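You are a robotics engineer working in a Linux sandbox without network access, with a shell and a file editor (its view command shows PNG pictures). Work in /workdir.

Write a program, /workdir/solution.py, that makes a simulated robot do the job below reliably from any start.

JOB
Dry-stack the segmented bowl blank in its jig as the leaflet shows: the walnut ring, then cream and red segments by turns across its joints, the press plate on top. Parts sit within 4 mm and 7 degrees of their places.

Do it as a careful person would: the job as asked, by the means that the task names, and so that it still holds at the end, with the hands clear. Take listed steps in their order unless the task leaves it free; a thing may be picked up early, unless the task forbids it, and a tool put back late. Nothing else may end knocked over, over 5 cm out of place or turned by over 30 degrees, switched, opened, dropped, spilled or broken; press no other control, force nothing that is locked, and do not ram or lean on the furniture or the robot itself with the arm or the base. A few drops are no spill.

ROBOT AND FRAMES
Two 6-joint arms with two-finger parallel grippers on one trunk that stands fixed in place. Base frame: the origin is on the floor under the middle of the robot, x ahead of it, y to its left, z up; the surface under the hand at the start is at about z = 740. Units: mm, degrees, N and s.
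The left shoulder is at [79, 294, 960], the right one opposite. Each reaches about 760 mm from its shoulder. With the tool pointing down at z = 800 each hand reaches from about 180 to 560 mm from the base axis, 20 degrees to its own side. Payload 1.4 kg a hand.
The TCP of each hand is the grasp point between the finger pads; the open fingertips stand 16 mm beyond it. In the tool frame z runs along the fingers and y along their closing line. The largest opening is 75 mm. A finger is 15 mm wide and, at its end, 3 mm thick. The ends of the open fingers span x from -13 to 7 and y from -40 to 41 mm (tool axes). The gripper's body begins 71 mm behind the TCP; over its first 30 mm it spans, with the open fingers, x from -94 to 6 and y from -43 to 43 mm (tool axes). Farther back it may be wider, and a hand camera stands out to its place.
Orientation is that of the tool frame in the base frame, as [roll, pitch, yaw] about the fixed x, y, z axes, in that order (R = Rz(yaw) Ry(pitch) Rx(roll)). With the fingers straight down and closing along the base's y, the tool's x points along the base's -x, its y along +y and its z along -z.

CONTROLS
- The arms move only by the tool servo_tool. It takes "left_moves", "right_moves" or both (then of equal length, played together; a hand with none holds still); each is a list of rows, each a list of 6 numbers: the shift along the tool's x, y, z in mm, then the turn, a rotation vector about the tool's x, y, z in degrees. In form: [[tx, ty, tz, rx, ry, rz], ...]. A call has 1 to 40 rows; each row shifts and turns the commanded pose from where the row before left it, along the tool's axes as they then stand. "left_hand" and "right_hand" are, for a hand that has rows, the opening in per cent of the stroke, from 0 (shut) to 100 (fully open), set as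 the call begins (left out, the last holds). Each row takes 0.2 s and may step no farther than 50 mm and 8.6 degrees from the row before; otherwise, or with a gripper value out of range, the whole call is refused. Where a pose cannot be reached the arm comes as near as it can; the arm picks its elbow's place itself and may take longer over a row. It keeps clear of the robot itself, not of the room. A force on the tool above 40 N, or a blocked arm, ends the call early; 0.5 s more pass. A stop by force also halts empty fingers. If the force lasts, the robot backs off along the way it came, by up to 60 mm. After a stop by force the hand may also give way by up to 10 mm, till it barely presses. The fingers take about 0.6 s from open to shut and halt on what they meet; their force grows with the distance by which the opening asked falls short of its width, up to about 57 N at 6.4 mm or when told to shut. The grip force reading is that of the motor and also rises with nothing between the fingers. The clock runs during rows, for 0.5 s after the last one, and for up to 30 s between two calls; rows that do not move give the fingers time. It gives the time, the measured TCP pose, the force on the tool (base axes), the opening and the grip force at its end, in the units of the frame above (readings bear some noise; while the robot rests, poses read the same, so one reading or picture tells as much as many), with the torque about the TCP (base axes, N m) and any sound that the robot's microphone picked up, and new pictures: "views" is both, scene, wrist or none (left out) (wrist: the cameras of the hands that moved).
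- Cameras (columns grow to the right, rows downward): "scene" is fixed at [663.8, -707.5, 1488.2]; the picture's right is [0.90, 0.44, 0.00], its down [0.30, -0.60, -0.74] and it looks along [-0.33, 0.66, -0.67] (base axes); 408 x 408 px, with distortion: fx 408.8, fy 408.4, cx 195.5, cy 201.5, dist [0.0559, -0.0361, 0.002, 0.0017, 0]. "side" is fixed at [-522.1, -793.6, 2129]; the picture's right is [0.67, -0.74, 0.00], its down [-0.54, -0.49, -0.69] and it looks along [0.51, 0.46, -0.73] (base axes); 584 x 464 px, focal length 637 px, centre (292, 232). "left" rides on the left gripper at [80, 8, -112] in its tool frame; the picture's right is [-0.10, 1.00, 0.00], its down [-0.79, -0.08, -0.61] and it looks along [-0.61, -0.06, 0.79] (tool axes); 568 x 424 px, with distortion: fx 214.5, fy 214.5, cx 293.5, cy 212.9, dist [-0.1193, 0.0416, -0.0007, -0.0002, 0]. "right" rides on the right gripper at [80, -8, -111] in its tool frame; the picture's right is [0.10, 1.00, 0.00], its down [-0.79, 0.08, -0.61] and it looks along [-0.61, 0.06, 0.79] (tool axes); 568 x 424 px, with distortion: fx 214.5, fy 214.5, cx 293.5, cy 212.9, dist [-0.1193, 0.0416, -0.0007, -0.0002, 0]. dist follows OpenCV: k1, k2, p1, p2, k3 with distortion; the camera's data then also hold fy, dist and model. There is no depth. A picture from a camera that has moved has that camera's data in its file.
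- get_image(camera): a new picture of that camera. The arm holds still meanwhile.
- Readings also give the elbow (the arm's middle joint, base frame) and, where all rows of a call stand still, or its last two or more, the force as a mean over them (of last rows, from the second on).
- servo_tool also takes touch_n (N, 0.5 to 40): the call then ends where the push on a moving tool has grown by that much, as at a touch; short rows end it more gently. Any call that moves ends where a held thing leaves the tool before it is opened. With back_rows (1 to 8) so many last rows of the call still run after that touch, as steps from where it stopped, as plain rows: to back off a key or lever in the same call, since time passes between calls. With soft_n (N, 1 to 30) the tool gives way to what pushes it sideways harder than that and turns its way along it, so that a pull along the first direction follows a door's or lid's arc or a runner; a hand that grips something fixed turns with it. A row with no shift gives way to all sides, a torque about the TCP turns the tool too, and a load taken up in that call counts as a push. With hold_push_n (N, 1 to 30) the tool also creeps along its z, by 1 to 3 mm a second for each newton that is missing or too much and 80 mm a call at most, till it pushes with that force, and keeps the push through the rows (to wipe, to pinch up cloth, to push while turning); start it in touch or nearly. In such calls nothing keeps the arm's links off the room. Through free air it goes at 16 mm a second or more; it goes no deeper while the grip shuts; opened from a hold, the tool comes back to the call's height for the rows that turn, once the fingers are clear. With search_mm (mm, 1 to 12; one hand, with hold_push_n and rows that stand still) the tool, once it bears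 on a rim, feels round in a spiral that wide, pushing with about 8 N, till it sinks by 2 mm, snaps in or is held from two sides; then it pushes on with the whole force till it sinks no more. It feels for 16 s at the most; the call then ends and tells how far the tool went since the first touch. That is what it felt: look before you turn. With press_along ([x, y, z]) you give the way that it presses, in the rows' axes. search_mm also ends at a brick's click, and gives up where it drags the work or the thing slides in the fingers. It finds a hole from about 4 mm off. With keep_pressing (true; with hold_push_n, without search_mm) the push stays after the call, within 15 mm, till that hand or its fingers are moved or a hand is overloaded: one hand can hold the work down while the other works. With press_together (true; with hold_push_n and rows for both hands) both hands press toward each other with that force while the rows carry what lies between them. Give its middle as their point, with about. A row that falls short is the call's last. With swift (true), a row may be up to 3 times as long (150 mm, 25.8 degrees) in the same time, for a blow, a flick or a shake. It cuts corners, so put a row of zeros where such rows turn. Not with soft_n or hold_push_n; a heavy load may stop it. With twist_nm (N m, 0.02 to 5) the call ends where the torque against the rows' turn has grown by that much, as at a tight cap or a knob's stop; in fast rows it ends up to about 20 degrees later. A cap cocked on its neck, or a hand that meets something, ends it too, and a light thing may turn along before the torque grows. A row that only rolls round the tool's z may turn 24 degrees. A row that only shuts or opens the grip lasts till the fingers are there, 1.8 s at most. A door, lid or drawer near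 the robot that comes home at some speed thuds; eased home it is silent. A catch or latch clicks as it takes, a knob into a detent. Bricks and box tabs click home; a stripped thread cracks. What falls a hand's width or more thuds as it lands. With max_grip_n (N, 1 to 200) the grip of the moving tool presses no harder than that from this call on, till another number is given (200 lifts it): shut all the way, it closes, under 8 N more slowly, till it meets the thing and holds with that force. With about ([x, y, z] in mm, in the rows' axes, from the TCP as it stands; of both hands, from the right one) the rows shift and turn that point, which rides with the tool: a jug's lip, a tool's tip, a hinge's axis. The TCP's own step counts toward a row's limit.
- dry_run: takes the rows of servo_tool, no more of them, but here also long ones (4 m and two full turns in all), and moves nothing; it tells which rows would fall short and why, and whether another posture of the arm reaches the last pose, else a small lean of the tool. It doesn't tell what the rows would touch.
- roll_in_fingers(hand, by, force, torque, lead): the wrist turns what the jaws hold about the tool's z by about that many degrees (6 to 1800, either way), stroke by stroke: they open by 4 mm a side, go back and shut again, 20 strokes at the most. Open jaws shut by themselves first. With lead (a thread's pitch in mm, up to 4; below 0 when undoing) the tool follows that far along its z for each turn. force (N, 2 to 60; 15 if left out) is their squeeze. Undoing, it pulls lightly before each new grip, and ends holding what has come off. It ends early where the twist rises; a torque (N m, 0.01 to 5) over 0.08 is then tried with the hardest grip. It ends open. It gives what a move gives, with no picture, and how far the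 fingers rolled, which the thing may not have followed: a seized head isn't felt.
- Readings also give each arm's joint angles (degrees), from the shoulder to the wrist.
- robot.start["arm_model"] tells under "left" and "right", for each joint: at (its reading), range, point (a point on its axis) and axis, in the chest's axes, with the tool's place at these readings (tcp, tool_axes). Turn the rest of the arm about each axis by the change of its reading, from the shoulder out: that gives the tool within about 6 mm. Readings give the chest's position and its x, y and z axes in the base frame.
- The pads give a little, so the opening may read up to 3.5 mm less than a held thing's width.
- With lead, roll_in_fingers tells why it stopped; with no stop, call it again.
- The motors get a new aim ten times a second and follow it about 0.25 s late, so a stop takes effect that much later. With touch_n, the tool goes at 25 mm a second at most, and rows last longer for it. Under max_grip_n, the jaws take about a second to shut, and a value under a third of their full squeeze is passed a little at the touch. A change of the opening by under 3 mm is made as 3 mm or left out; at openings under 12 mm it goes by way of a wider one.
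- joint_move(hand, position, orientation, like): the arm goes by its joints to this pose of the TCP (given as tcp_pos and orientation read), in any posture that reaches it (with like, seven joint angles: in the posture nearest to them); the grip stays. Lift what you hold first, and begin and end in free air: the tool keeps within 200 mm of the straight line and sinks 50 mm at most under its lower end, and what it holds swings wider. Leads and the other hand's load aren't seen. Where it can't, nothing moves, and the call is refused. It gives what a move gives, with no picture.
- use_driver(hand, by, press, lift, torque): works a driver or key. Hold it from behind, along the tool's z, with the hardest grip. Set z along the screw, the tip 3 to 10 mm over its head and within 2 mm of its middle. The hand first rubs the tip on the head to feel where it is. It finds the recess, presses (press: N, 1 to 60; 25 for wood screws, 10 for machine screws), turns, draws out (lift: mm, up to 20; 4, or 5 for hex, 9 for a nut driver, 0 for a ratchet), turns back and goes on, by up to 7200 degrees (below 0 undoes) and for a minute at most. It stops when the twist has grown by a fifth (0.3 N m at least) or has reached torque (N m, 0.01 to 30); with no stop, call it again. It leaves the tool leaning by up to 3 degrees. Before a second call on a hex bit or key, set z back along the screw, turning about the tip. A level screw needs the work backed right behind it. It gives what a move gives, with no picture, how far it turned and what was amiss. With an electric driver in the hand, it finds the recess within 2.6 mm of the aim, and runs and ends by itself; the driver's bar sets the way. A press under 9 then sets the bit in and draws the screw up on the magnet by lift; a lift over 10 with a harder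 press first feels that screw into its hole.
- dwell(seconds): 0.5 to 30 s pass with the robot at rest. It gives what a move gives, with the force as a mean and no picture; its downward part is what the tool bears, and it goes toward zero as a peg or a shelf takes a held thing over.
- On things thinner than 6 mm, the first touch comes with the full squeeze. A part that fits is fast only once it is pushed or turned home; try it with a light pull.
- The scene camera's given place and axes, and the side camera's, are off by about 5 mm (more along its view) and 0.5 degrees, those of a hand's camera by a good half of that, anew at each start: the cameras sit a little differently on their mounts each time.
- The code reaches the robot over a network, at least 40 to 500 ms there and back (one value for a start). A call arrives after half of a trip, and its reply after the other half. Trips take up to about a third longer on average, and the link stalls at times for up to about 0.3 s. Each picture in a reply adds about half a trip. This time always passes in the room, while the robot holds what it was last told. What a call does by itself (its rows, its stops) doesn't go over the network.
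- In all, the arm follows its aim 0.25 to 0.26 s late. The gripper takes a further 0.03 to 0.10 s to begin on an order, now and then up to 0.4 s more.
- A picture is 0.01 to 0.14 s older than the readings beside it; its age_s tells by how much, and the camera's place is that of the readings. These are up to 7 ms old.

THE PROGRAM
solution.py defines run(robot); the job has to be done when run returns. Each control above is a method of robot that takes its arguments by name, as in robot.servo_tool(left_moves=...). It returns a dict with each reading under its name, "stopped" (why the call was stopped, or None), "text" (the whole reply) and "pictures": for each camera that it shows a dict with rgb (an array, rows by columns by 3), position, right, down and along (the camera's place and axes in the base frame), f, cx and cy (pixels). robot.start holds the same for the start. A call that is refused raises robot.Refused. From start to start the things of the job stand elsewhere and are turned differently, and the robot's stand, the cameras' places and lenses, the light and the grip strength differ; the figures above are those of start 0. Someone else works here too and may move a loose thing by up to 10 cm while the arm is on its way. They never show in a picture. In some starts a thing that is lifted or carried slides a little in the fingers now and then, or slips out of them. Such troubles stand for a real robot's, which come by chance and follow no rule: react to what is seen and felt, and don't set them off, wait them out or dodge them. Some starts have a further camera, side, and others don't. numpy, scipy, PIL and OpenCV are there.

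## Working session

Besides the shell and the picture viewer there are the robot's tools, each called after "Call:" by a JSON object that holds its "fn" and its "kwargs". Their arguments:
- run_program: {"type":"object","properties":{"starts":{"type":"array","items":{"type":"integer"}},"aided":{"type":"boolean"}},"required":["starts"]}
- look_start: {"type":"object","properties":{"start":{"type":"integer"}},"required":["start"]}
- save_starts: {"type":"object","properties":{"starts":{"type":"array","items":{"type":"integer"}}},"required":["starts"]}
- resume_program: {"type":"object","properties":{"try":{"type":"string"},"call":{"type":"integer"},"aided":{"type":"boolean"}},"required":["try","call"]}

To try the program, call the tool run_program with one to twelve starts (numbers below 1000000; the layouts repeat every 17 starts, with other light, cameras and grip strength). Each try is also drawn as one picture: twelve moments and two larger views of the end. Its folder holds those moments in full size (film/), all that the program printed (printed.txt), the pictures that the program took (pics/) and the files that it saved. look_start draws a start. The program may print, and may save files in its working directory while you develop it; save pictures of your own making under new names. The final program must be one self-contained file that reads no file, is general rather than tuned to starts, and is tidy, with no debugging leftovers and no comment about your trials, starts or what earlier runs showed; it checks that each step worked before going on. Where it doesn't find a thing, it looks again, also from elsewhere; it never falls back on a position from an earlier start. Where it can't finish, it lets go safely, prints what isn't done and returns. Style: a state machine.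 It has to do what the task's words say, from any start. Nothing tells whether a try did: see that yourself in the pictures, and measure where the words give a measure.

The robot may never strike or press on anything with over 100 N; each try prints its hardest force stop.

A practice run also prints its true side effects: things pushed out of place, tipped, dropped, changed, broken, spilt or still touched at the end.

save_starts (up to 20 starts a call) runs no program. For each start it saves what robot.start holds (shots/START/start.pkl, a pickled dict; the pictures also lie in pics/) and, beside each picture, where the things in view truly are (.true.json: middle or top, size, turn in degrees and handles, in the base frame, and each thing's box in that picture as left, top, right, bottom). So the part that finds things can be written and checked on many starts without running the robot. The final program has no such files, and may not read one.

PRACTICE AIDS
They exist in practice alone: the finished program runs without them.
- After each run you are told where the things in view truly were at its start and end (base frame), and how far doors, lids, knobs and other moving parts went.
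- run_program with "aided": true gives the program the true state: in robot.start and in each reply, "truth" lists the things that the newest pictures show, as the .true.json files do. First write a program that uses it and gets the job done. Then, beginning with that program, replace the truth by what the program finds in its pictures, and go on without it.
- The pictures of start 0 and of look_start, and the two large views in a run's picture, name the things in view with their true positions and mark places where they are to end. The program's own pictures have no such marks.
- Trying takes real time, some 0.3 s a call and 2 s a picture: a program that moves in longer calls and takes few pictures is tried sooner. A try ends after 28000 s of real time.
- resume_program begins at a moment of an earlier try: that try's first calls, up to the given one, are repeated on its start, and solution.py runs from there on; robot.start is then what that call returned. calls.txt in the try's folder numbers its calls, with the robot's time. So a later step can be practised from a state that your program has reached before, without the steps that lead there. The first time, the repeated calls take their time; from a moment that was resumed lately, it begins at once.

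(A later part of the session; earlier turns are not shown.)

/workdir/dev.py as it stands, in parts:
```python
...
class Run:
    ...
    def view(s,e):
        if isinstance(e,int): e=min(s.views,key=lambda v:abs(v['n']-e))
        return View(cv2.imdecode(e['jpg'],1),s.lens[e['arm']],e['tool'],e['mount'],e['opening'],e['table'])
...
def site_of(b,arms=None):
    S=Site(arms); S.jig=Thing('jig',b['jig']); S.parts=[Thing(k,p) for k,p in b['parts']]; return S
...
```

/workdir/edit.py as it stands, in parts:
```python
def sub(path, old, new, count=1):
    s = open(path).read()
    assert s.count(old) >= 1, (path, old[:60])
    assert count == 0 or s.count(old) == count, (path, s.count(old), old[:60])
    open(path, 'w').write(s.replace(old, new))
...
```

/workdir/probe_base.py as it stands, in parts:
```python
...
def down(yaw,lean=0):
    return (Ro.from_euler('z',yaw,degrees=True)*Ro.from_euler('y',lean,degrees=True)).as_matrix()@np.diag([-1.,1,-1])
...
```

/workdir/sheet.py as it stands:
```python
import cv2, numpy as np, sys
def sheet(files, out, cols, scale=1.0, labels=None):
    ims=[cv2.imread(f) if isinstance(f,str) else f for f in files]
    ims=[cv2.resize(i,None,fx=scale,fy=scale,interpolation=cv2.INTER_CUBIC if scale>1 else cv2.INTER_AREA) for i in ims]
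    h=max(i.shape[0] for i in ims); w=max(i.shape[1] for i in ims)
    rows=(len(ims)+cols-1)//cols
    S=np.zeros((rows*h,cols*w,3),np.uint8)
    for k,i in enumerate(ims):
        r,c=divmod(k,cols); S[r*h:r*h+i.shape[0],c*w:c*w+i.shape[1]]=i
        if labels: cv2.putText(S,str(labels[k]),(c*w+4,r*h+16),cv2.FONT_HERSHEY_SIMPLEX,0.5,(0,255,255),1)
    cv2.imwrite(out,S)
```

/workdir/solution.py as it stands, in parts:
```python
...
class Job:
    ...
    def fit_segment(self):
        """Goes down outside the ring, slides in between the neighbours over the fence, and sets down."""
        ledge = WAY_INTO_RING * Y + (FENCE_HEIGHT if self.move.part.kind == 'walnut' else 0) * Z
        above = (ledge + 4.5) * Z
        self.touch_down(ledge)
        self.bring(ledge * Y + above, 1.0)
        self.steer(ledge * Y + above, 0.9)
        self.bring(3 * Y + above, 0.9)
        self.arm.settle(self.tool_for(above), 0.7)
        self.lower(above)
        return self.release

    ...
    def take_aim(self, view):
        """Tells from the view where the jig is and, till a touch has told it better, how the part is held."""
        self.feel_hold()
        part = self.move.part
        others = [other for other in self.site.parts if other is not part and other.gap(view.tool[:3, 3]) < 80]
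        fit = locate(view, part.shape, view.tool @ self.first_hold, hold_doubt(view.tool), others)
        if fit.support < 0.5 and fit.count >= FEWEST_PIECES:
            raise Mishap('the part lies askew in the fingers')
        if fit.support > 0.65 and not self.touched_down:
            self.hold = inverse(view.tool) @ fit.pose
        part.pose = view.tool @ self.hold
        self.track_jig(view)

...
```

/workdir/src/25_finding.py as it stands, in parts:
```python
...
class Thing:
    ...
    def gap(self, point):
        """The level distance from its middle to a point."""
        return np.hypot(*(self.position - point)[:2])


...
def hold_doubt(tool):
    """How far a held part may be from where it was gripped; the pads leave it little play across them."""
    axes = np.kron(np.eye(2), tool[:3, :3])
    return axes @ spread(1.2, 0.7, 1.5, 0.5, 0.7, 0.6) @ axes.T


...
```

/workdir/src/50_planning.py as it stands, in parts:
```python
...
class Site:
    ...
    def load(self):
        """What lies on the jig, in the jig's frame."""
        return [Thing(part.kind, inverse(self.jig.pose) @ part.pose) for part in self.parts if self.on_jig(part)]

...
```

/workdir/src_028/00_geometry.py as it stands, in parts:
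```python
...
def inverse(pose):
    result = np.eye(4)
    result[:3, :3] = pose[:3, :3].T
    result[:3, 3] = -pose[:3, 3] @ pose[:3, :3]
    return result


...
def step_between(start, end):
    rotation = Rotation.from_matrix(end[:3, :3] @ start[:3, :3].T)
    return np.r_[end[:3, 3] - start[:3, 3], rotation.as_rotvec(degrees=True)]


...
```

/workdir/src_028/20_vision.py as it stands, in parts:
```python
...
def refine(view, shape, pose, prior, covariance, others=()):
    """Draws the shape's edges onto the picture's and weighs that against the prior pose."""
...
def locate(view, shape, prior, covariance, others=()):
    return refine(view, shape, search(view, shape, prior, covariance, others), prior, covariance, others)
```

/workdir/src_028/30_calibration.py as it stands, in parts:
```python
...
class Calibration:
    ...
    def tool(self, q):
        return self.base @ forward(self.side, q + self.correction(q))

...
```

View /workdir/v/show.png

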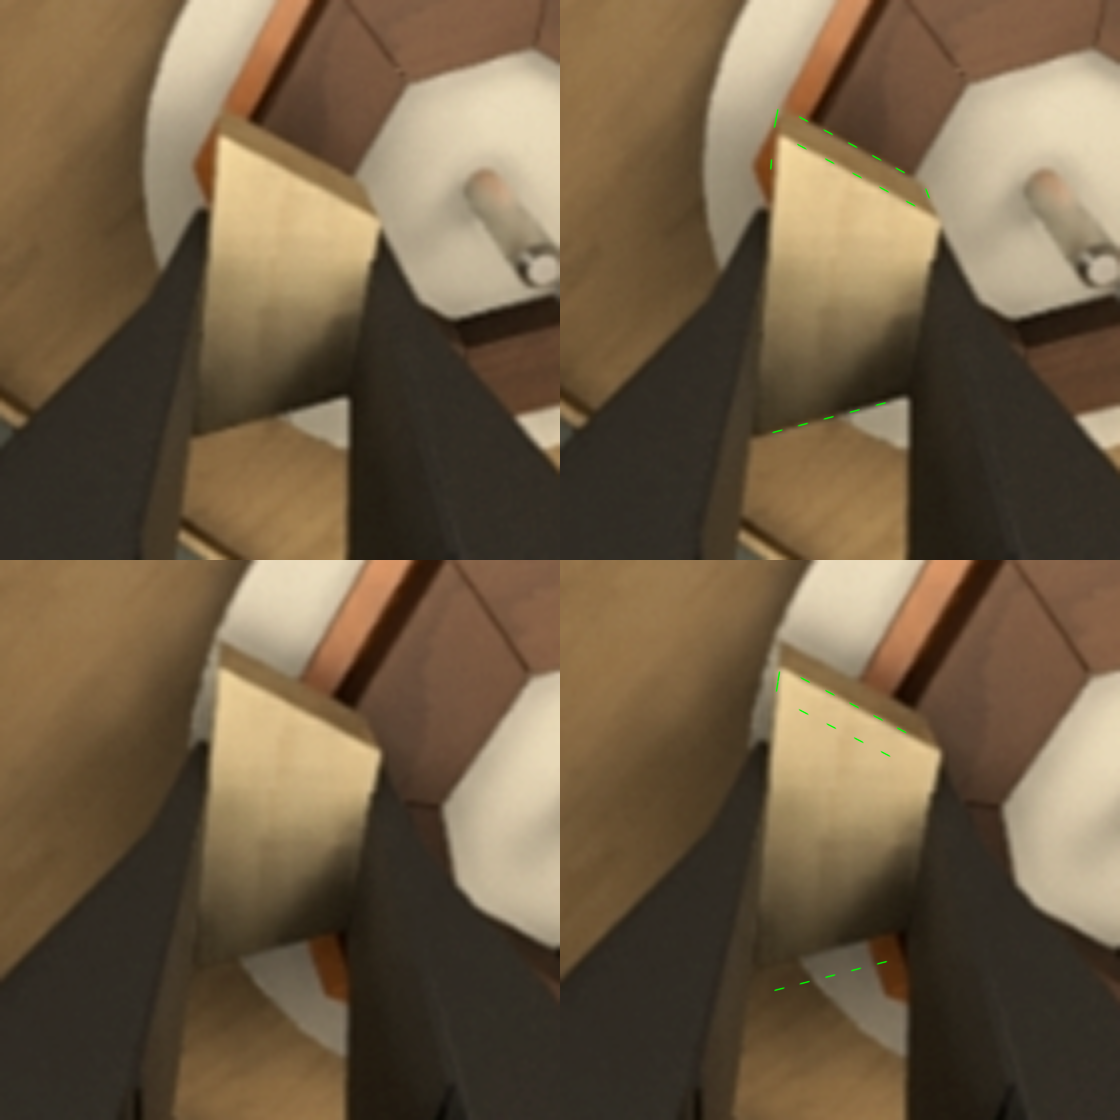

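```bash
cd /workdir && cat > ask2.py <<'EOF'
from dev import *
out=[]
for name in sys.argv[2:]:
    try: R=Run(name)
    except Exception: continue
    aims={e['n'] for e in R.log if e['type']=='take_aim'}
    for e in R.views:
        b=e['before']
        if e['n'] not in aims or e['state']=='carry' or b['part'] is None or b['hold'] is None: continue
        v=R.view(e); S=site_of(b); part=S.parts[b['part']]
        others=[o for o in S.parts if o is not part and o.gap(v.tool[:3,3])<80]
        prior,doubt=v.tool@b['first'],hold_doubt(v.tool)
        f1=locate(v,part.shape,prior,doubt,others); f2=refine(v,part.shape,v.tool@b['hold'],prior,doubt,others)
        d=lambda f: step_between(b['hold'],inverse(v.tool)@f.pose)
        out.append((name,e['n'],part.kind,f1.support,f1.count,f2.support,f2.count,d(f1),d(f2)))
pickle.dump(out,open(sys.argv[1],'wb'))
EOF
(python ask2.py /tmp/a1.pkl $(ls runs | grep '^02[58]') & python ask2.py /tmp/a2.pkl $(ls runs | grep '^02[49]'); wait); python - <<'EOF'
import pickle,numpy as np
np.set_printoptions(precision=1,suppress=True)
o=pickle.load(open('/tmp/a1.pkl','rb'))+pickle.load(open('/tmp/a2.pkl','rb'))
for k in ('walnut','cream','red','plate'):
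    a=np.array([[x[3],x[5]] for x in o if x[2]==k]); print(k,len(a),'locate',np.round(np.percentile(a[:,0],[0,1,5,50]),2).tolist(),'refine',np.round(np.percentile(a[:,1],[0,1,5,50]),2).tolist())
for x in o:
    if np.linalg.norm((x[7]-x[8])[:3])>1.5 or min(x[3],x[5])<0.62: print(x[0],x[1],x[2],'%.2f %d | %.2f %d'%x[3:7],x[7][:3],x[8][:3])
EOF
```

```text
walnut 658 locate [0.0, 0.77, 0.85, 0.99] refine [0.0, 0.79, 0.86, 0.99]
cream 365 locate [0.48, 0.82, 0.86, 0.96] refine [0.76, 0.83, 0.87, 0.97]
red 348 locate [0.74, 0.78, 0.82, 0.98] refine [0.7, 0.76, 0.81, 0.98]
plate 36 locate [0.79, 0.8, 0.83, 0.92] refine [0.79, 0.8, 0.83, 0.92]
025_start20 110 walnut 1.00 11 | 1.00 10 [-0.1  0.5  0.5] [-1.3 -0.3  2. ]
025_start20 146 walnut 0.98 10 | 0.99 9 [ 1.5  1.2 -1.8] [ 0.2 -0.2  0. ]
025_start20 815 red 1.00 10 | 1.00 9 [ 1.4 -0.3 -0.8] [-0.2  0.5  0.2]
025_start30 166 walnut 1.00 9 | 1.00 8 [ 1.6  1.4 -2.1] [ 0.6  0.2 -0.8]
025_start30 455 cream 0.89 18 | 0.98 18 [ 1.3 -1.  -1.6] [-0.   0.1 -0. ]
025_start30 507 cream 0.94 18 | 0.93 17 [ 0.7  1.9 -0.6] [-0.7  0.1  1.1]
025_start30 781 red 0.76 10 | 0.75 10 [0.7 0.1 0.2] [ 0.4  0.1 -1.4]
025_start47 176 walnut 0.98 9 | 1.00 9 [ 1.   0.7 -1.3] [ 0.3 -0.2 -0.3]
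025_start47 433 cream 0.86 20 | 0.95 19 [ 1.  -1.  -1.5] [-0.3  0.1  0.3]
025_start47 546 cream 0.91 18 | 0.97 17 [ 0.8  1.4 -1. ] [-0.3 -0.   0.5]
025_start47 743 cream 0.86 19 | 0.93 18 [ 1.2  1.3 -1.5] [-0.2 -0.   0.2]
025_start61 166 walnut 0.00 7 | 1.00 8 [-0.5  0.1  0.6] [-0.3 -0.   0.6]
025_start64 347 walnut 0.00 7 | 0.00 7 [-2.3 -0.   2.5] [-2.3 -0.   2.5]
025_start64 454 walnut 0.00 7 | 1.00 8 [-0.4  0.3  1.3] [-1.1 -0.3  1.8]
025_start64 491 cream 0.93 20 | 0.95 19 [ 0.7 -0.7 -0.8] [-0.6  0.2  0.8]
025_start64 925 red 1.00 10 | 0.86 10 [-0.4  0.1  1.1] [ 0.3  0.3 -1.8]
025_start67 217 walnut 0.96 11 | 0.94 11 [ 1.5 -0.3 -2.1] [ 0.5  0.5 -0.7]
025_start67 387 walnut 0.91 11 | 0.91 11 [ 0.1 -0.6  0.2] [-0.9 -0.2  1.6]
025_start81 848 red 1.00 13 | 1.00 13 [ 1.8 -0.6 -1.3] [ 0.2 -0.1 -0.3]
028_start103 408 cream 0.86 20 | 0.98 19 [ 1.  -0.9 -1.3] [-0.3  0.1  0.4]
028_start105 105 walnut 0.96 15 | 0.98 16 [ 0.4  0.9 -0.2] [-1.  -0.3  1.7]
028_start105 138 walnut 1.00 9 | 1.00 10 [0.1 0.6 0.2] [-0.7 -0.3  1.2]
028_start105 168 walnut 1.00 9 | 1.00 10 [ 0.3  0.7 -0.2] [-0.4 -0.3  0.9]
028_start105 380 walnut 0.00 7 | 0.93 9 [0.4 0.7 0.6] [ 0.3 -0.1 -0.3]
028_start111 83 walnut 0.98 15 | 1.00 15 [ 0.5  0.7 -0.6] [-0.4 -0.1  0.7]
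028_start111 120 walnut 0.95 15 | 1.00 15 [ 0.9  1.1 -1.2] [-0.4 -0.1  0.5]
028_start111 224 walnut 0.00 7 | 0.00 7 [0.  0.8 0.3] [0.  0.8 0.3]
028_start114 238 walnut 1.00 11 | 1.00 10 [ 2.1  0.9 -2.9] [ 1.1 -0.1 -1.5]
028_start114 302 walnut 1.00 9 | 1.00 9 [ 0.8  0.7 -0.9] [-0.1 -0.2  0.4]
024_start13 529 cream 0.84 19 | 0.90 18 [ 1.1  1.4 -1.4] [-0.3 -0.   0.5]
024_start16 415 cream 0.92 18 | 0.98 18 [ 1.6 -1.6 -2.2] [-0.1  0.2  0.1]
024_start19 218 walnut 0.88 15 | 0.91 15 [ 0.7  0.8 -0.9] [-0.5 -0.2  0.6]
024_start21 710 red 0.89 13 | 1.00 13 [0.8 0.4 0.1] [-1.  -0.4  1.2]
024_start44 377 walnut 0.88 10 | 0.89 9 [ 0.8 -0.9 -0.6] [-0.   0.   0.4]
024_start44 442 walnut 0.78 10 | 0.00 7 [ 0.8 -0.6 -1.2] [ 0.4 -0.4  0.3]
024_start47 402 cream 0.49 16 | 1.00 19 [-3.2  0.1 -3. ] [-0.3  0.5  0.4]
024_start50 694 cream 0.91 20 | 1.00 20 [ 0.9  0.4 -1.4] [-0.2 -0.2  0.2]
029_start103 116 walnut 1.00 10 | 0.90 10 [ 0.3  0.7 -0.2] [-0.6 -0.1  1. ]
029_start103 147 walnut 0.91 10 | 1.00 9 [ 0.9  0.8 -1. ] [-0.1 -0.1  0.3]
029_start103 563 red 0.93 15 | 0.86 14 [-0.7  0.1  1.2] [ 0.1  0.2 -1.1]
029_start113 394 cream 0.85 21 | 0.97 19 [ 1.3 -1.2 -1.8] [-0.1  0.1  0.2]
029_start113 528 cream 0.85 18 | 0.93 19 [ 1.7  1.4 -2.2] [-0.1  0.1  0.1]
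029_start28 476 walnut 0.76 11 | 0.58 11 [-2.4 -0.4  3.4] [-2.5 -0.5  3.8]
029_start28 888 red 0.93 15 | 0.93 15 [ 0.5  0.4 -1.4] [ 2.6  0.2 -3.3]
029_start35 175 walnut 0.96 10 | 0.91 10 [ 1.6  1.3 -1.9] [ 0.7  0.4 -0.7]
029_start35 372 cream 0.93 19 | 0.95 19 [ 1.5 -1.  -2. ] [ 0.1  0.  -0.1]
029_start45 261 walnut 0.99 15 | 0.99 13 [ 0.7  0.5 -0.8] [-0.3 -0.3  0.5]
029_start45 551 cream 0.87 19 | 0.90 18 [ 1.1  1.2 -1.5] [ 0.1  0.1 -0.2]
029_start52 377 cream 0.48 16 | 0.92 19 [-4.2  0.7 -2.2] [ 0.7 -0.5 -1.1]
029_start52 432 cream 0.88 20 | 0.93 19 [ 1.  -0.8 -1.4] [-0.2  0.1  0.3]
029_start52 765 red 1.00 13 | 1.00 11 [ 1.3  0.2 -0.6] [-0.8 -0.2  1.3]
```

```bash
cd /workdir && python - <<'EOF'
from edit import *
sub(J, """        fit = locate(view, part.shape, view.tool @ self.first_hold, hold_doubt(view.tool), others)
""", """        prior = view.tool @ self.first_hold, hold_doubt(view.tool), others
        fit = max(locate(view, part.shape, *prior), refine(view, part.shape, view.tool @ self.hold, *prior),
                  key=lambda fit: fit.support)
""")
sub(J, '''"""Goes down outside the ring, slides in between the neighbours over the fence, and sets down."""''', '''"""Goes down outside the ring, slides in between the neighbours over the fence, and lowers the part."""''')
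EOF
python build.py; cat src/10_shapes.py src/30_calibration.py; python -m pyflakes solution.py 2>&1 | head; awk 'length>120' solution.py | wc -l
```

```text
2136 lines


# ------------------------------------------------------------------ shapes

THICKNESS = 18.0
TRAY_HEIGHT = 9.0
JIG_HEIGHT, JIG_RADIUS = 25.5, 85.0
FENCE_INNER, FENCE_OUTER, FENCE_HEIGHT = 59.1, 67.15, 5.0
PIN_RADIUS, PIN_HEIGHT = 5.0, 52.5
PLATE_RADIUS, PLATE_HEIGHT = 60.0, 12.0
KNOB_RADIUS, KNOB_SHOULDER, KNOB_TOP, BORE_RADIUS = 18.4, 39.0, 42.0, 5.0
TIP, STROKE = 16.0, 75.0
MITRE = np.tan(np.radians(22.5))


def polygon(corners, radius, first=0.0):
    return radius * np.array([direction(first + 360 * k / corners)[:2] for k in range(corners)])


def prism(outline, bottom, top):
    return np.array([[x, y, z] for z in (bottom, top) for x, y in outline], float)


def edge(start, end, normal, other, tint, span, piece):
    """Pieces of the edge between two faces with these normals, the narrower `span` wide."""
    count = max(1, round(np.linalg.norm(end - start) / piece) - 1)
    places = np.linspace(0, 1, count + 2)[1:-1]
    return [(start + (end - start) * t, unit(end - start), normal, other, tint, span) for t in places]


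def prism_edges(outline, bottom, top, tint, piece, facing=1, uprights=True):
    """The edges of a prism on an anticlockwise outline; facing -1 makes it a hole."""
    pieces = []
    corners = np.c_[outline, np.zeros(len(outline))]
    normals = facing * np.cross(unit(np.roll(corners, -1, 0) - corners), Z)
    for k, corner in enumerate(corners):
        following = corners[(k + 1) % len(corners)]
        for z, cap in ((bottom, -Z), (top, Z)):
            pieces += edge(corner + z * Z, following + z * Z, normals[k], cap, tint, top - bottom, piece)
        if uprights:
            pieces += edge(corner + bottom * Z, corner + top * Z, normals[k], normals[k - 1], tint, top - bottom, 6)
    return pieces


def rim(radius, z, cap, tint, span, count, facing=1):
    outwards = [direction(360 * k / count) for k in range(count)]
    return [(radius * n + z * Z, np.cross(Z, n), facing * n, cap, tint, span) for n in outwards]


class Shape:
    """Convex solids, which hide and obstruct, and pieces of their edges, which are fitted."""

    def __init__(self, solids, pieces):
        self.solids = solids
        self.corners = np.vstack(solids)
        self.radius = np.linalg.norm(self.corners, axis=1).max()
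        self.planes = [np.unique(ConvexHull(solid).equations.round(5), axis=0) for solid in solids]
        self.points, self.tangents, self.normals, self.others, self.tints, self.spans = map(np.array, zip(*pieces))

    def distance(self, points):
        """About how far each point lies outside; negative inside."""
        return np.min([(points @ p[:, :3].T + p[:, 3]).max(-1) for p in self.planes], axis=0)

    def hides(self, points, eye, margin):
        """Which points it hides from the eye when grown by the margin."""
        hidden = np.zeros(len(points), bool)
        for planes in self.planes:
            height = points @ planes[:, :3].T + planes[:, 3] - margin
            rate = (eye - points) @ planes[:, :3].T
            crossing = -height / np.where(np.abs(rate) < 1e-9, 1e-9, rate)
            enter = np.where(rate < 0, crossing, 0).max(1)
            leave = np.where(rate >= 0, crossing, 1).min(1)
            hidden |= enter < leave
        return hidden


def segment_shape(tint, length, width):
    """Its x runs along it and its y points out of the ring."""
    short = length - 2 * width * MITRE
    outline = np.array([[-short, -width], [short, -width], [length, width], [-length, width]]) / 2
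    half = THICKNESS / 2
    return Shape([prism(outline, -half, half)], prism_edges(outline, -half, half, tint, 5))


def jig_shape():
    """Its origin is the foot of the pin, and its x is square to a side of the fence."""
    inner, outer = (polygon(8, reach / np.cos(np.radians(22.5)), 22.5) for reach in (FENCE_INNER, FENCE_OUTER))
    fence = [prism([inner[k - 1], outer[k - 1], outer[k], inner[k]], 0, FENCE_HEIGHT) for k in range(8)]
    pieces = (prism_edges(outer, 0, FENCE_HEIGHT, 'fence', 7, uprights=False)
              + prism_edges(inner, 0, FENCE_HEIGHT, 'fence', 7, facing=-1, uprights=False)
              + rim(JIG_RADIUS, 0, Z, 'white', 100, 64))
    return Shape([prism(polygon(24, JIG_RADIUS), -JIG_HEIGHT, 0),
                  prism(polygon(8, PIN_RADIUS + 0.5), 0, PIN_HEIGHT), *fence], pieces)


def plate_shape():
    """Its origin is the middle of its underside."""
    pieces = (rim(PLATE_RADIUS, PLATE_HEIGHT, Z, 'plate', 100, 64)
              + rim(KNOB_RADIUS, PLATE_HEIGHT, -Z, 'plain', 100, 16)
              + rim(KNOB_RADIUS, KNOB_SHOULDER, Z, 'plain', 100, 16)
              + rim(BORE_RADIUS, KNOB_TOP, Z, 'plain', 100, 10, facing=-1))
    return Shape([prism(polygon(24, PLATE_RADIUS), 0, PLATE_HEIGHT),
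                  prism(polygon(12, KNOB_RADIUS), PLATE_HEIGHT, KNOB_TOP)], pieces)


LENGTHS = {'walnut': 47.3, 'cream': 54.1, 'red': 54.1}
WIDTHS = {'walnut': 24.0, 'cream': 26.0, 'red': 26.0, 'plate': 2 * KNOB_RADIUS, 'jig': 2 * PIN_RADIUS}
SHAPES = {kind: segment_shape(kind, length, WIDTHS[kind]) for kind, length in LENGTHS.items()}
SHAPES.update(plate=plate_shape(), jig=jig_shape())

# A finger's sections along the tool's z: z, the x of its back edge, its thickness at the front edge.
FINGER_FRONT = 7.0
FINGER = np.array([[16, -4, 2], [6, -14, 3.3], [-9, -28, 5.5], [-24, -48, 13], [-34, -72, 18.5],
                   [-42, -95, 22], [-62, -95, 24]])


def finger_solids(opening):
    return [np.array([[x, side * (opening / 2 + y), z] for z, back, thick in pair
                      for x, y in ((FINGER_FRONT, 0), (FINGER_FRONT, thick), (back, 0), (back, thick / 2))])
            for side in (1, -1) for pair in zip(FINGER, FINGER[1:])]


def box(low, high):
    return np.array(list(itertools.product(*zip(low, high))), float)


PALM = [box((-95, -45, -85), (8, 45, -52)), box((-75, -30, -200), (-10, 30, -85))]
CAMERA = box((74, -22, -138), (102, 22, -106))

BEAM = np.array([[-150.0, -439.0, 782.0], [162.0, 439.0, 863.0]])
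COLUMN_RADIUS, COLUMN_FOOT = 65.0, 902.0


def hand_corners(opening):
    slides = box((-91, -opening / 2 - 22, -62), (4, opening / 2 + 22, -50))
    return np.unique(np.vstack([*finger_solids(opening), *PALM, CAMERA, slides]), axis=0)


def body_distance(points):
    """How far the points are from the robot's beam and from the columns of its arms."""
    points = np.stack([points[..., 0], np.abs(points[..., 1]), points[..., 2]], -1)
    beam = np.linalg.norm(points - points.clip(*BEAM), axis=-1)
    column = np.linalg.norm((points - arm_base(1))[..., :2], axis=-1) - COLUMN_RADIUS
    return np.minimum(beam, np.maximum(column, COLUMN_FOOT - points[..., 2]))


# ------------------------------------------------------------- calibration

NOMINAL_TABLE = 740.0
JOINT_PLAY = np.array([0.14, 0.06, 0.06, 0.08, 0.08, 0.08])


class Calibration:
    """How an arm and its camera truly lie.

    The values are the joints' offsets (6), the error of the TCP at a middle
    pose (3), the tilt of the arm's base (2) and the error of the camera's mount (6).
    """

    TYPICAL = np.r_[0, 0.75, 0.15, np.zeros(7), -0.65, np.zeros(6)]
    DEVIATIONS = np.array([0.5, 0.4, 0.6, 2.5, 2.5, 2.5, 2, 2, 2, 0.3, 0.3, 2.5, 2.5, 2.5, 0.25, 0.25, 0.15])

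    def __init__(self, side, given_mount):
        self.side, self.given_mount = side, given_mount
        self.middle = hand_pose([400, 300 * side, 820], 0)
        self.middle_joints = backward(side, self.middle)
        self.adopt(self.TYPICAL)

    def adopt(self, values):
        self.values = values.copy()
        self.mount = moved(self.given_mount, values[11:])
        self.base = turn([*values[9:11], 0])
        self.base[:3, 3] = self.middle[:3, 3] + values[6:9] - self.tool(self.middle_joints)[:3, 3]

    def correction(self, q):
        """The joints' offsets, and the sag of the wrist under the gripper's weight."""
        sag = np.zeros_like(q)
        sag[..., 3] = 0.5 * np.sin(np.radians(q[..., 1:4].sum(-1)))
        sag[..., 4] = 0.38 * np.cos(np.radians(q[..., 4]))
        return self.values[:6] + sag

    def tool(self, q):
        return self.base @ forward(self.side, q + self.correction(q))

    def joints(self, poses):
        """The joint readings at which the tool truly has these poses."""
        true = backward(self.side, inverse(self.base) @ poses)
        return true - self.correction(true - self.correction(true))

    def prior_residuals(self):
        return (self.values - self.TYPICAL) / self.DEVIATIONS

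    def jacobian(self, q, ahead=np.eye(4)):
        """How a frame that rides on the tool moves for a degree of each joint."""
        here = self.tool(q) @ ahead
        return np.array([step_between(here, self.tool(q + 0.01 * e) @ ahead) / 0.01 for e in np.eye(6)]).T


class Sighting:
    """The jig's pose before one arm's camera."""

    def __init__(self, calibration, q, view, fit):
        self.calibration, self.q = calibration, q
        self.jig = inverse(view.pose) @ fit.pose
        play = calibration.jacobian(q, calibration.mount @ self.jig) * JOINT_PLAY
        doubt = np.linalg.inv(fit.information + 1e-4 * np.eye(6)) + play @ play.T + spread(.2, .2, .4, .1, .1, .1)
        self.root = np.linalg.inv(np.linalg.cholesky(doubt))

    @property
    def pose(self):
        return self.calibration.tool(self.q) @ self.calibration.mount @ self.jig


def tempered(residuals, limit):
    return residuals / np.sqrt(1 + np.sum(residuals ** 2, -1, keepdims=True) / limit ** 2)


def calibrate(calibrations, sightings):
    """Makes the jig lie level and, unless it was moved, in one place. Returns the table's height."""
    size = len(Calibration.DEVIATIONS)
    first_place = 2 * size + 1

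    def residuals(unknowns, slack):
        for k, calibration in enumerate(calibrations):
            calibration.adopt(unknowns[k * size:(k + 1) * size])
        table, places = unknowns[2 * size], unknowns[first_place:].reshape(-1, 3)
        misses = [s.root @ step_between(shift([x, y, table + JIG_HEIGHT]) @ turn(yaw * Z), s.pose)
                  for s, (x, y, yaw) in zip(sightings, places)]
        return np.concatenate([*(c.prior_residuals() for c in calibrations), [(table - NOMINAL_TABLE) / 2],
                               tempered(np.array(misses), 6 + 10 * slack).ravel(),
                               tempered(np.diff(places, axis=0) / slack, 5).ravel()])

    poses = [s.pose for s in sightings]
    yaws = np.unwrap([heading(pose[:3, 0]) for pose in poses], period=360)
    unknowns = np.concatenate([*(c.values for c in calibrations), [NOMINAL_TABLE],
                               *([*pose[:2, 3], yaw] for pose, yaw in zip(poses, yaws))])
    for slack in (4.0, 1.0, 0.3):
        unknowns = least_squares(residuals, unknowns, args=(slack,), max_nfev=6, x_scale='jac').x
    residuals(unknowns, slack)
    return unknowns[2 * size]
python3.13: No module named pyflakes
0
```

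Call:
{"fn": "run_program", "kwargs": {"starts": [204,205,206,207,208,209,210,211]}}

```text
start 204: the program ran to its end; ended at 1606 s after 846 calls; force stops 0; side effects: none; picture: runs/030_start204/film.png
truly, at the start (base frame, mm): ring jig middle [455.0, 64.0, 779.0], turned -30.0 degrees; walnut segment middle [319.0, 264.0, 758.0], turned 85.0 degrees; walnut segment middle [331.0, 390.0, 758.0], turned -93.0 degrees; walnut segment middle [320.0, 512.0, 758.0], turned -50.0 degrees; walnut segment middle [394.0, 302.0, 758.0], turned -92.0 degrees; walnut segment middle [370.0, 385.0, 758.0], turned -89.0 degrees; walnut segment middle [383.0, 509.0, 758.0], turned 55.0 degrees; walnut segment middle [444.0, 302.0, 758.0], turned 85.0 degrees; walnut segment middle [517.0, 281.0, 758.0], turned -143.0 degrees; maple segment middle [315.0, -212.0, 758.0], turned 33.0 degrees; padauk segment middle [311.0, -303.0, 758.0], turned -121.0 degrees; maple segment middle [406.0, -183.0, 758.0], turned 166.0 degrees; padauk segment middle [391.0, -356.0, 749.0], turned -89.0 degrees; maple segment middle [473.0, -156.0, 758.0], turned -96.0 degrees; padauk segment middle [473.0, -260.0, 758.0], turned -89.0 degrees; maple segment middle [537.0, -156.0, 758.0], turned -95.0 degrees
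truly, at the end (base frame, mm): ring jig middle [439.0, 72.0, 779.0], turned -27.0 degrees; walnut segment middle [395.0, 59.0, 775.0], turned -72.0 degrees; walnut segment middle [481.0, 52.0, 775.0], turned 63.0 degrees; walnut segment middle [459.0, 114.0, 775.0], turned 153.0 degrees; walnut segment middle [417.0, 32.0, 775.0], turned -28.0 degrees; walnut segment middle [398.0, 94.0, 775.0], turned -117.0 degrees; walnut segment middle [453.0, 29.0, 775.0], turned 17.0 degrees; walnut segment middle [425.0, 116.0, 775.0], turned -162.0 degrees; walnut segment middle [483.0, 86.0, 775.0], turned 108.0 degrees; maple segment middle [476.0, 30.0, 793.0], turned 40.0 degrees; padauk segment middle [385.0, 78.0, 793.0], turned -95.0 degrees; maple segment middle [480.0, 108.0, 793.0], turned 130.0 degrees; padauk segment middle [492.0, 68.0, 793.0], turned 85.0 degrees; maple segment middle [405.0, 114.0, 793.0], turned -139.0 degrees; padauk segment middle [435.0, 19.0, 793.0], turned -6.0 degrees; maple segment middle [398.0, 38.0, 793.0], turned -50.0 degrees
carry: the left arm was stopped: stopped in row 7 (left hand): the held thing left the tool; the commanded pose is now the measured one
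The blank is stacked and the press plate is on.

start 205: the program ran to its end; ended at 1775 s after 894 calls; force stops 0; side effects: none; picture: runs/030_start205/film.png
truly, at the start (base frame, mm): ring jig middle [401.0, 99.0, 779.0], turned 16.0 degrees; walnut segment middle [210.0, 308.0, 752.0], turned -108.0 degrees; walnut segment middle [266.0, 390.0, 758.0], turned -78.0 degrees; walnut segment middle [277.0, 513.0, 758.0], turned -176.0 degrees; walnut segment middle [341.0, 298.0, 758.0], turned -93.0 degrees; walnut segment middle [339.0, 388.0, 758.0], turned -86.0 degrees; walnut segment middle [373.0, 481.0, 758.0], turned 91.0 degrees; walnut segment middle [396.0, 327.0, 758.0], turned -67.0 degrees; walnut segment middle [459.0, 338.0, 758.0], turned -44.0 degrees; maple segment middle [295.0, -139.0, 758.0], turned 96.0 degrees; padauk segment middle [256.0, -215.0, 758.0], turned 27.0 degrees; maple segment middle [359.0, -106.0, 758.0], turned -84.0 degrees; padauk segment middle [354.0, -182.0, 758.0], turned 127.0 degrees; maple segment middle [423.0, -106.0, 758.0], turned -96.0 degrees; padauk segment middle [428.0, -182.0, 758.0], turned 36.0 degrees; maple segment middle [500.0, -68.0, 758.0], turned -92.0 degrees
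truly, at the end (base frame, mm): ring jig middle [401.0, 99.0, 779.0], turned 15.0 degrees; walnut segment middle [413.0, 55.0, 775.0], turned 14.0 degrees; walnut segment middle [360.0, 122.0, 775.0], turned -119.0 degrees; walnut segment middle [445.0, 111.0, 775.0], turned 105.0 degrees; walnut segment middle [388.0, 144.0, 775.0], turned -164.0 degrees; walnut segment middle [377.0, 59.0, 775.0], turned -31.0 degrees; walnut segment middle [441.0, 76.0, 775.0], turned 60.0 degrees; walnut segment middle [422.0, 139.0, 775.0], turned 151.0 degrees; walnut segment middle [356.0, 87.0, 775.0], turned -75.0 degrees; maple segment middle [443.0, 133.0, 793.0], turned 128.0 degrees; padauk segment middle [454.0, 93.0, 793.0], turned 83.0 degrees; maple segment middle [435.0, 58.0, 793.0], turned 38.0 degrees; padauk segment middle [346.0, 106.0, 793.0], turned -97.0 degrees; maple segment middle [367.0, 140.0, 793.0], turned -142.0 degrees; padauk segment middle [395.0, 46.0, 793.0], turned -7.0 degrees; maple segment middle [359.0, 65.0, 793.0], turned -52.0 degrees
The blank is stacked and the press plate is on.

start 206: the program ran to its end; ended at 1672 s after 860 calls; force stops 0; side effects: none; picture: runs/030_start206/film.png
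truly, at the start (base frame, mm): ring jig middle [387.0, 141.0, 779.0], turned 6.0 degrees; walnut segment middle [280.0, 308.0, 758.0], turned -89.0 degrees; walnut segment middle [280.0, 398.0, 758.0], turned -95.0 degrees; walnut segment middle [269.0, 463.0, 758.0], turned -180.0 degrees; walnut segment middle [328.0, 323.0, 758.0], turned -75.0 degrees; walnut segment middle [340.0, 398.0, 758.0], turned -87.0 degrees; walnut segment middle [356.0, 477.0, 758.0], turned -33.0 degrees; walnut segment middle [382.0, 336.0, 758.0], turned 80.0 degrees; walnut segment middle [450.0, 304.0, 758.0], turned 81.0 degrees; maple segment middle [262.0, -72.0, 758.0], turned 164.0 degrees; padauk segment middle [295.0, -229.0, 758.0], turned 128.0 degrees; maple segment middle [355.0, -92.0, 758.0], turned -82.0 degrees; padauk segment middle [328.0, -309.0, 749.0], turned -28.0 degrees; maple segment middle [419.0, -90.0, 758.0], turned -94.0 degrees; padauk segment middle [430.0, -257.0, 757.0], turned 92.0 degrees; maple segment middle [501.0, -119.0, 758.0], turned -8.0 degrees
truly, at the end (base frame, mm): ring jig middle [387.0, 141.0, 779.0], turned 6.0 degrees; walnut segment middle [351.0, 171.0, 775.0], turned -129.0 degrees; walnut segment middle [423.0, 112.0, 775.0], turned 51.0 degrees; walnut segment middle [392.0, 95.0, 775.0], turned 6.0 degrees; walnut segment middle [433.0, 147.0, 775.0], turned 96.0 degrees; walnut segment middle [415.0, 177.0, 775.0], turned 141.0 degrees; maple segment middle [361.0, 188.0, 793.0], turned -151.0 degrees; padauk segment middle [336.0, 157.0, 793.0], turned -106.0 degrees; maple segment middle [341.0, 116.0, 793.0], turned -62.0 degrees; padauk segment middle [439.0, 126.0, 793.0], turned 73.0 degrees; maple segment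 middle [412.0, 94.0, 793.0], turned 28.0 degrees; padauk segment middle [372.0, 90.0, 793.0], turned -17.0 degrees; maple segment middle [433.0, 166.0, 793.0], turned 119.0 degrees; padauk segment middle [402.0, 192.0, 793.0], turned 164.0 degrees; press plate middle [387.0, 141.0, 822.0], turned -71.0 degrees; walnut segments board middle [390.0, 403.0, 744.0], turned -90.0 degrees
The blank is stacked and the press plate is on.

start 207: the program ran to its end; ended at 1722 s after 846 calls; force stops 0; side effects: none; picture: runs/030_start207/film.png
truly, at the start (base frame, mm): ring jig middle [342.0, 136.0, 779.0], turned 27.0 degrees; walnut segment middle [203.0, 318.0, 758.0], turned -55.0 degrees; walnut segment middle [236.0, 452.0, 758.0], turned 67.0 degrees; walnut segment middle [223.0, 552.0, 758.0], turned 37.0 degrees; walnut segment middle [291.0, 341.0, 758.0], turned -97.0 degrees; walnut segment middle [295.0, 431.0, 758.0], turned -90.0 degrees; walnut segment middle [316.0, 553.0, 758.0], turned 37.0 degrees; walnut segment middle [356.0, 338.0, 758.0], turned -89.0 degrees; walnut segment middle [415.0, 362.0, 758.0], turned 12.0 degrees; maple segment middle [243.0, -24.0, 758.0], turned 149.0 degrees; padauk segment middle [230.0, -168.0, 758.0], turned 55.0 degrees; maple segment middle [309.0, -56.0, 758.0], turned -84.0 degrees; padauk segment middle [361.0, -266.0, 749.0], turned 19.0 degrees; maple segment middle [373.0, -56.0, 758.0], turned -96.0 degrees; padauk segment middle [378.0, -199.0, 758.0], turned -135.0 degrees; maple segment middle [463.0, -100.0, 758.0], turned -17.0 degrees
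truly, at the end (base frame, mm): ring jig middle [342.0, 136.0, 779.0], turned 27.0 degrees; walnut segment middle [364.0, 95.0, 775.0], turned 27.0 degrees; walnut segment middle [327.0, 94.0, 775.0], turned -18.0 degrees; walnut segment middle [298.0, 151.0, 775.0], turned -108.0 degrees; walnut segment middle [321.0, 177.0, 775.0], turned -152.0 degrees; walnut segment middle [383.0, 158.0, 775.0], turned 118.0 degrees; walnut segment middle [300.0, 116.0, 775.0], turned -63.0 degrees; walnut segment middle [355.0, 181.0, 775.0], turned 163.0 degrees; walnut segment middle [387.0, 122.0, 775.0], turned 72.0 degrees; maple segment middle [337.0, 189.0, 793.0], turned -175.0 degrees; padauk segment middle [376.0, 177.0, 793.0], turned 140.0 degrees; maple segment middle [395.0, 139.0, 793.0], turned 96.0 degrees; padauk segment middle [383.0, 99.0, 793.0], turned 48.0 degrees; maple segment middle [288.0, 130.0, 793.0], turned -85.0 degrees; padauk segment middle [300.0, 169.0, 793.0], turned -130.0 degrees; maple segment middle [346.0, 82.0, 793.0], turned 5.0 degrees
grip: the fingers do not hold the walnut part
The blank is stacked and the press plate is on.

start 208: the program ran to its end; ended at 1668 s after 813 calls; force stops 0; side effects: none; picture: runs/030_start208/film.png
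truly, at the start (base frame, mm): ring jig middle [398.0, 107.0, 779.0], turned 135.0 degrees; walnut segment middle [274.0, 305.0, 758.0], turned -90.0 degrees; walnut segment middle [276.0, 395.0, 758.0], turned -96.0 degrees; walnut segment middle [273.0, 499.0, 758.0], turned -174.0 degrees; walnut segment middle [334.0, 304.0, 758.0], turned -95.0 degrees; walnut segment middle [336.0, 394.0, 758.0], turned -88.0 degrees; walnut segment middle [353.0, 474.0, 758.0], turned -37.0 degrees; walnut segment middle [414.0, 291.0, 758.0], turned -68.0 degrees; walnut segment middle [489.0, 280.0, 758.0], turned -142.0 degrees; maple segment middle [224.0, -112.0, 756.0], turned -109.0 degrees; padauk segment middle [259.0, -291.0, 755.0], turned 120.0 degrees; maple segment middle [340.0, -67.0, 758.0], turned -9.0 degrees; padauk segment middle [340.0, -151.0, 758.0], turned 78.0 degrees; maple segment middle [409.0, -104.0, 758.0], turned -90.0 degrees; padauk segment middle [412.0, -173.0, 758.0], turned 171.0 degrees; maple segment middle [472.0, -98.0, 758.0], turned -89.0 degrees
truly, at the end (base frame, mm): ring jig middle [398.0, 107.0, 779.0], turned 135.0 degrees; walnut segment middle [430.0, 140.0, 775.0], turned 135.0 degrees; walnut segment middle [398.0, 154.0, 775.0], turned 179.0 degrees; walnut segment middle [444.0, 107.0, 775.0], turned 90.0 degrees; walnut segment middle [365.0, 75.0, 775.0], turned -46.0 degrees; walnut segment middle [366.0, 140.0, 775.0], turned -136.0 degrees; walnut segment middle [397.0, 61.0, 775.0], turned -1.0 degrees; walnut segment middle [352.0, 108.0, 775.0], turned -91.0 degrees; maple segment middle [447.0, 128.0, 793.0], turned 112.0 degrees; padauk segment middle [348.0, 128.0, 793.0], turned -112.0 degrees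; maple segment middle [419.0, 57.0, 793.0], turned 22.0 degrees; padauk segment middle [419.0, 156.0, 793.0], turned 158.0 degrees; maple segment middle [377.0, 157.0, 793.0], turned -157.0 degrees; padauk segment middle [377.0, 58.0, 793.0], turned -23.0 degrees; maple segment middle [348.0, 86.0, 793.0], turned -67.0 degrees; padauk segment middle [447.0, 87.0, 793.0], turned 67.0 degrees
grip: the fingers do not hold the red part
The blank is stacked and the press plate is on.

start 209: the program ran to its end; ended at 1407 s after 766 calls; force stops 0; side effects: none; picture: runs/030_start209/film.png
truly, at the start (base frame, mm): ring jig middle [430.0, 122.0, 779.0], turned -90.0 degrees; walnut segment middle [302.0, 282.0, 758.0], turned 125.0 degrees; walnut segment middle [321.0, 399.0, 758.0], turned -99.0 degrees; walnut segment middle [328.0, 531.0, 758.0], turned 138.0 degrees; walnut segment middle [373.0, 273.0, 758.0], turned -126.0 degrees; walnut segment middle [376.0, 411.0, 758.0], turned 48.0 degrees; walnut segment middle [399.0, 491.0, 758.0], turned -47.0 degrees; walnut segment middle [440.0, 301.0, 758.0], turned -90.0 degrees; walnut segment middle [515.0, 292.0, 758.0], turned 174.0 degrees; maple segment middle [343.0, -93.0, 758.0], turned -84.0 degrees; padauk segment middle [318.0, -156.0, 758.0], turned 4.0 degrees; maple segment middle [407.0, -92.0, 758.0], turned -83.0 degrees; padauk segment middle [417.0, -233.0, 758.0], turned 59.0 degrees; maple segment middle [471.0, -92.0, 758.0], turned -95.0 degrees; padauk segment middle [476.0, -214.0, 758.0], turned -89.0 degrees; maple segment middle [567.0, -50.0, 758.0], turned -153.0 degrees
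truly, at the end (base frame, mm): ring jig middle [430.0, 122.0, 779.0], turned -90.0 degrees; walnut segment middle [429.0, 168.0, 775.0], turned -180.0 degrees; walnut segment middle [397.0, 155.0, 775.0], turned -135.0 degrees; walnut segment middle [383.0, 123.0, 775.0], turned -90.0 degrees; walnut segment middle [462.0, 155.0, 775.0], turned 135.0 degrees; walnut segment middle [477.0, 123.0, 775.0], turned 90.0 degrees; walnut segment middle [429.0, 76.0, 775.0], turned 0.0 degrees; walnut segment middle [462.0, 90.0, 775.0], turned 45.0 degrees; maple segment middle [450.0, 73.0, 793.0], turned 22.0 degrees; padauk segment middle [451.0, 171.0, 793.0], turned 158.0 degrees; maple segment middle [381.0, 102.0, 793.0], turned -68.0 degrees; padauk segment middle [380.0, 143.0, 793.0], turned -113.0 degrees; maple segment middle [411.0, 171.0, 793.0], turned -158.0 degrees; padauk segment middle [409.0, 73.0, 793.0], turned -22.0 degrees; maple segment middle [479.0, 141.0, 793.0], turned 112.0 degrees; padauk segment middle [479.0, 101.0, 793.0], turned 67.0 degrees
The blank is stacked and the press plate is on.

start 210: the program ran to its end; ended at 1539 s after 774 calls; force stops 0; side effects: none; picture: runs/030_start210/film.png
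truly, at the start (base frame, mm): ring jig middle [347.0, 110.0, 779.0], turned -156.0 degrees; walnut segment middle [216.0, 355.0, 758.0], turned -94.0 degrees; walnut segment middle [223.0, 445.0, 758.0], turned -100.0 degrees; walnut segment middle [276.0, 350.0, 758.0], turned -99.0 degrees; walnut segment middle [283.0, 440.0, 758.0], turned -92.0 degrees; walnut segment middle [290.0, 530.0, 758.0], turned -98.0 degrees; walnut segment middle [351.0, 369.0, 758.0], turned 151.0 degrees; walnut segment middle [405.0, 340.0, 758.0], turned -97.0 degrees; maple segment middle [234.0, -129.0, 758.0], turned -9.0 degrees; padauk segment middle [217.0, -246.0, 758.0], turned 157.0 degrees; maple segment middle [309.0, -106.0, 758.0], turned -84.0 degrees; padauk segment middle [309.0, -210.0, 758.0], turned -90.0 degrees; maple segment middle [373.0, -106.0, 758.0], turned -96.0 degrees; padauk segment middle [397.0, -212.0, 758.0], turned 24.0 degrees; maple segment middle [437.0, -106.0, 758.0], turned -95.0 degrees; padauk segment middle [447.0, -300.0, 749.0], turned 119.0 degrees
truly, at the end (base frame, mm): ring jig middle [347.0, 110.0, 779.0], turned -156.0 degrees; walnut segment middle [330.0, 67.0, 775.0], turned -21.0 degrees; walnut segment middle [366.0, 67.0, 775.0], turned 24.0 degrees; walnut segment middle [305.0, 91.0, 775.0], turned -66.0 degrees; walnut segment middle [362.0, 154.0, 775.0], turned 160.0 degrees; walnut segment middle [389.0, 128.0, 775.0], turned 115.0 degrees; walnut segment middle [327.0, 151.0, 775.0], turned -156.0 degrees; walnut segment middle [390.0, 93.0, 775.0], turned 70.0 degrees; maple segment middle [349.0, 56.0, 793.0], turned 2.0 degrees; padauk segment middle [383.0, 149.0, 793.0], turned 138.0 degrees; maple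 segment middle [401.0, 113.0, 793.0], turned 92.0 degrees; padauk segment middle [310.0, 71.0, 793.0], turned -43.0 degrees; maple segment middle [293.0, 108.0, 793.0], turned -87.0 degrees; padauk segment middle [385.0, 74.0, 793.0], turned 47.0 degrees; maple segment middle [345.0, 162.0, 793.0], turned -177.0 degrees; padauk segment middle [307.0, 146.0, 793.0], turned -133.0 degrees
grip: the fingers do not hold the cream part
The blank is stacked and the press plate is on.

start 211: the program ran to its end; ended at 1675 s after 858 calls; force stops 0; side effects: none; picture: runs/030_start211/film.png
truly, at the start (base frame, mm): ring jig middle [456.0, 138.0, 779.0], turned -45.0 degrees; walnut segment middle [278.0, 369.0, 758.0], turned -142.0 degrees; walnut segment middle [318.0, 436.0, 758.0], turned -153.0 degrees; walnut segment middle [315.0, 541.0, 758.0], turned -87.0 degrees; walnut segment middle [350.0, 353.0, 758.0], turned -28.0 degrees; walnut segment middle [376.0, 452.0, 758.0], turned -86.0 degrees; walnut segment middle [391.0, 591.0, 758.0], turned -154.0 degrees; walnut segment middle [416.0, 375.0, 758.0], turned -21.0 degrees; walnut segment middle [517.0, 334.0, 758.0], turned -4.0 degrees; maple segment middle [345.0, -56.0, 758.0], turned -85.0 degrees; padauk segment middle [300.0, -226.0, 755.0], turned -153.0 degrees; maple segment middle [409.0, -56.0, 758.0], turned -84.0 degrees; padauk segment middle [399.0, -195.0, 758.0], turned -111.0 degrees; maple segment middle [473.0, -56.0, 758.0], turned -96.0 degrees; padauk segment middle [511.0, -164.0, 758.0], turned 144.0 degrees; maple segment middle [545.0, -28.0, 758.0], turned 48.0 degrees
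truly, at the end (base frame, mm): ring jig middle [456.0, 138.0, 779.0], turned -45.0 degrees; walnut segment middle [424.0, 171.0, 775.0], turned -135.0 degrees; walnut segment middle [456.0, 185.0, 775.0], turned 180.0 degrees; walnut segment middle [488.0, 171.0, 775.0], turned 135.0 degrees; walnut segment middle [410.0, 140.0, 775.0], turned -90.0 degrees; walnut segment middle [501.0, 138.0, 775.0], turned 89.0 degrees; walnut segment middle [489.0, 105.0, 775.0], turned 45.0 degrees; walnut segment middle [422.0, 106.0, 775.0], turned -46.0 degrees; walnut segment middle [457.0, 91.0, 775.0], turned -1.0 degrees; maple segment middle [407.0, 118.0, 793.0], turned -68.0 degrees; padauk segment middle [434.0, 89.0, 793.0], turned -23.0 degrees; maple segment middle [475.0, 89.0, 793.0], turned 22.0 degrees; padauk segment middle [406.0, 158.0, 793.0], turned -113.0 degrees; maple segment middle [505.0, 157.0, 793.0], turned 112.0 degrees; padauk segment middle [478.0, 187.0, 793.0], turned 157.0 degrees; maple segment middle [436.0, 187.0, 793.0], turned -158.0 degrees
grip: the fingers do not hold the walnut part
The blank is stacked and the press plate is on.
```

View /workdir/runs/030_start204/film.png

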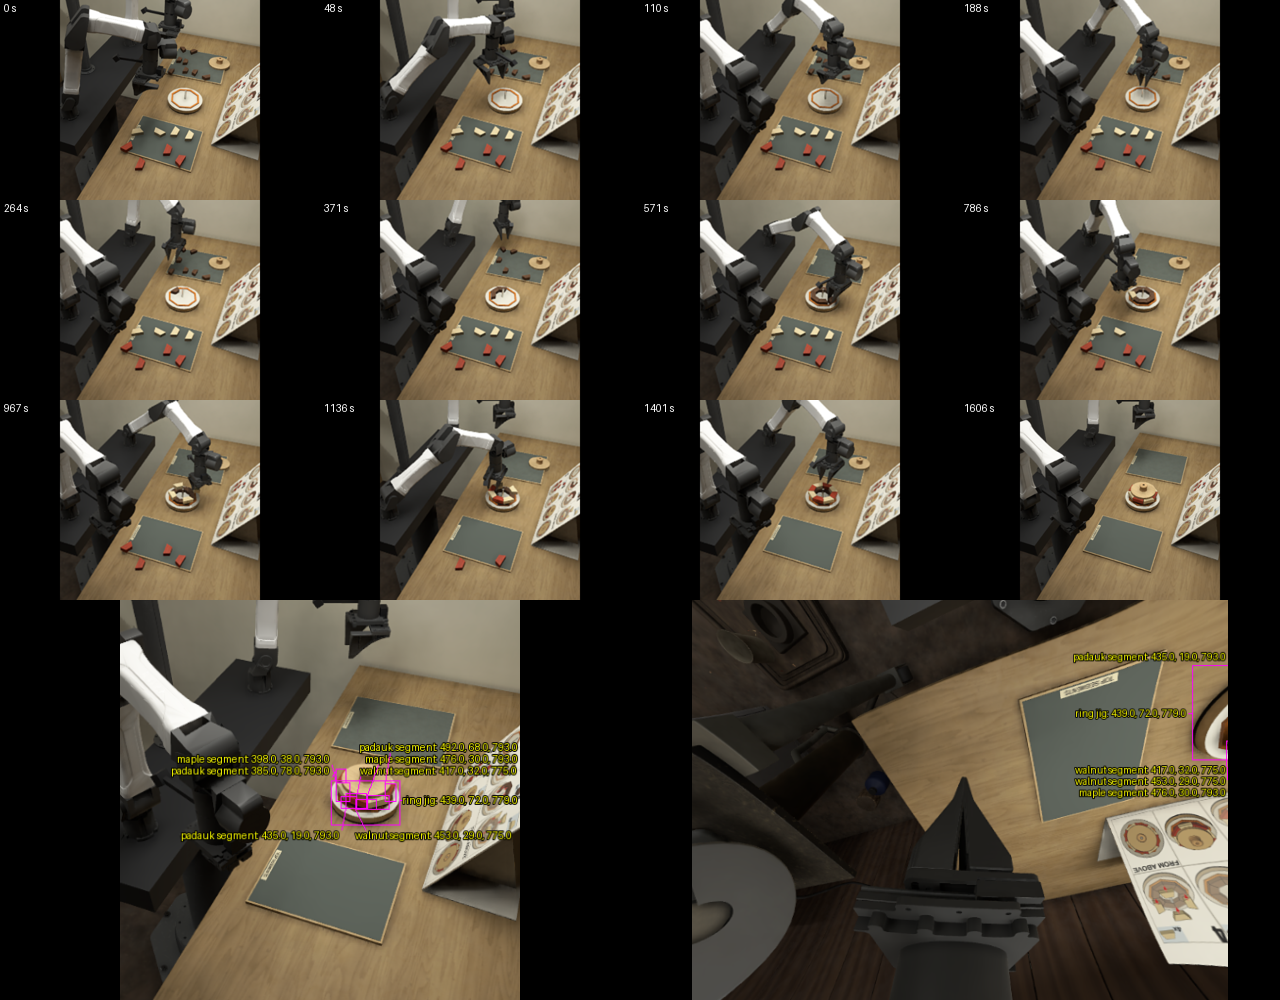

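```bash
cd /workdir; cp solution.py final_b.py; cp -r src src_030; ls runs/030_start204 runs/030_start204/film; ls runs/030_start204/pics | tail -4; sort -k2 -n mem.log | head -2; grep -n "left the tool" runs/030_start204/calls.txt | cut -c1-300
```

```text
runs/030_start204:
calls.txt
film
film.png
pics
printed.txt
solution.py

runs/030_start204/film:
00_0s.png
01_48s.png
02_110s.png
03_188s.png
04_264s.png
05_371s.png
06_571s.png
07_786s.png
08_967s.png
09_1136s.png
10_1401s.png
11_1606s.png
902_left.json
902_left.png
904_left.json
904_left.png
13:39:24 1911 [292, 286, 280, 279, 278, 276, 276]
13:38:44 1932 [281, 280, 279, 277, 275, 274, 272]
```

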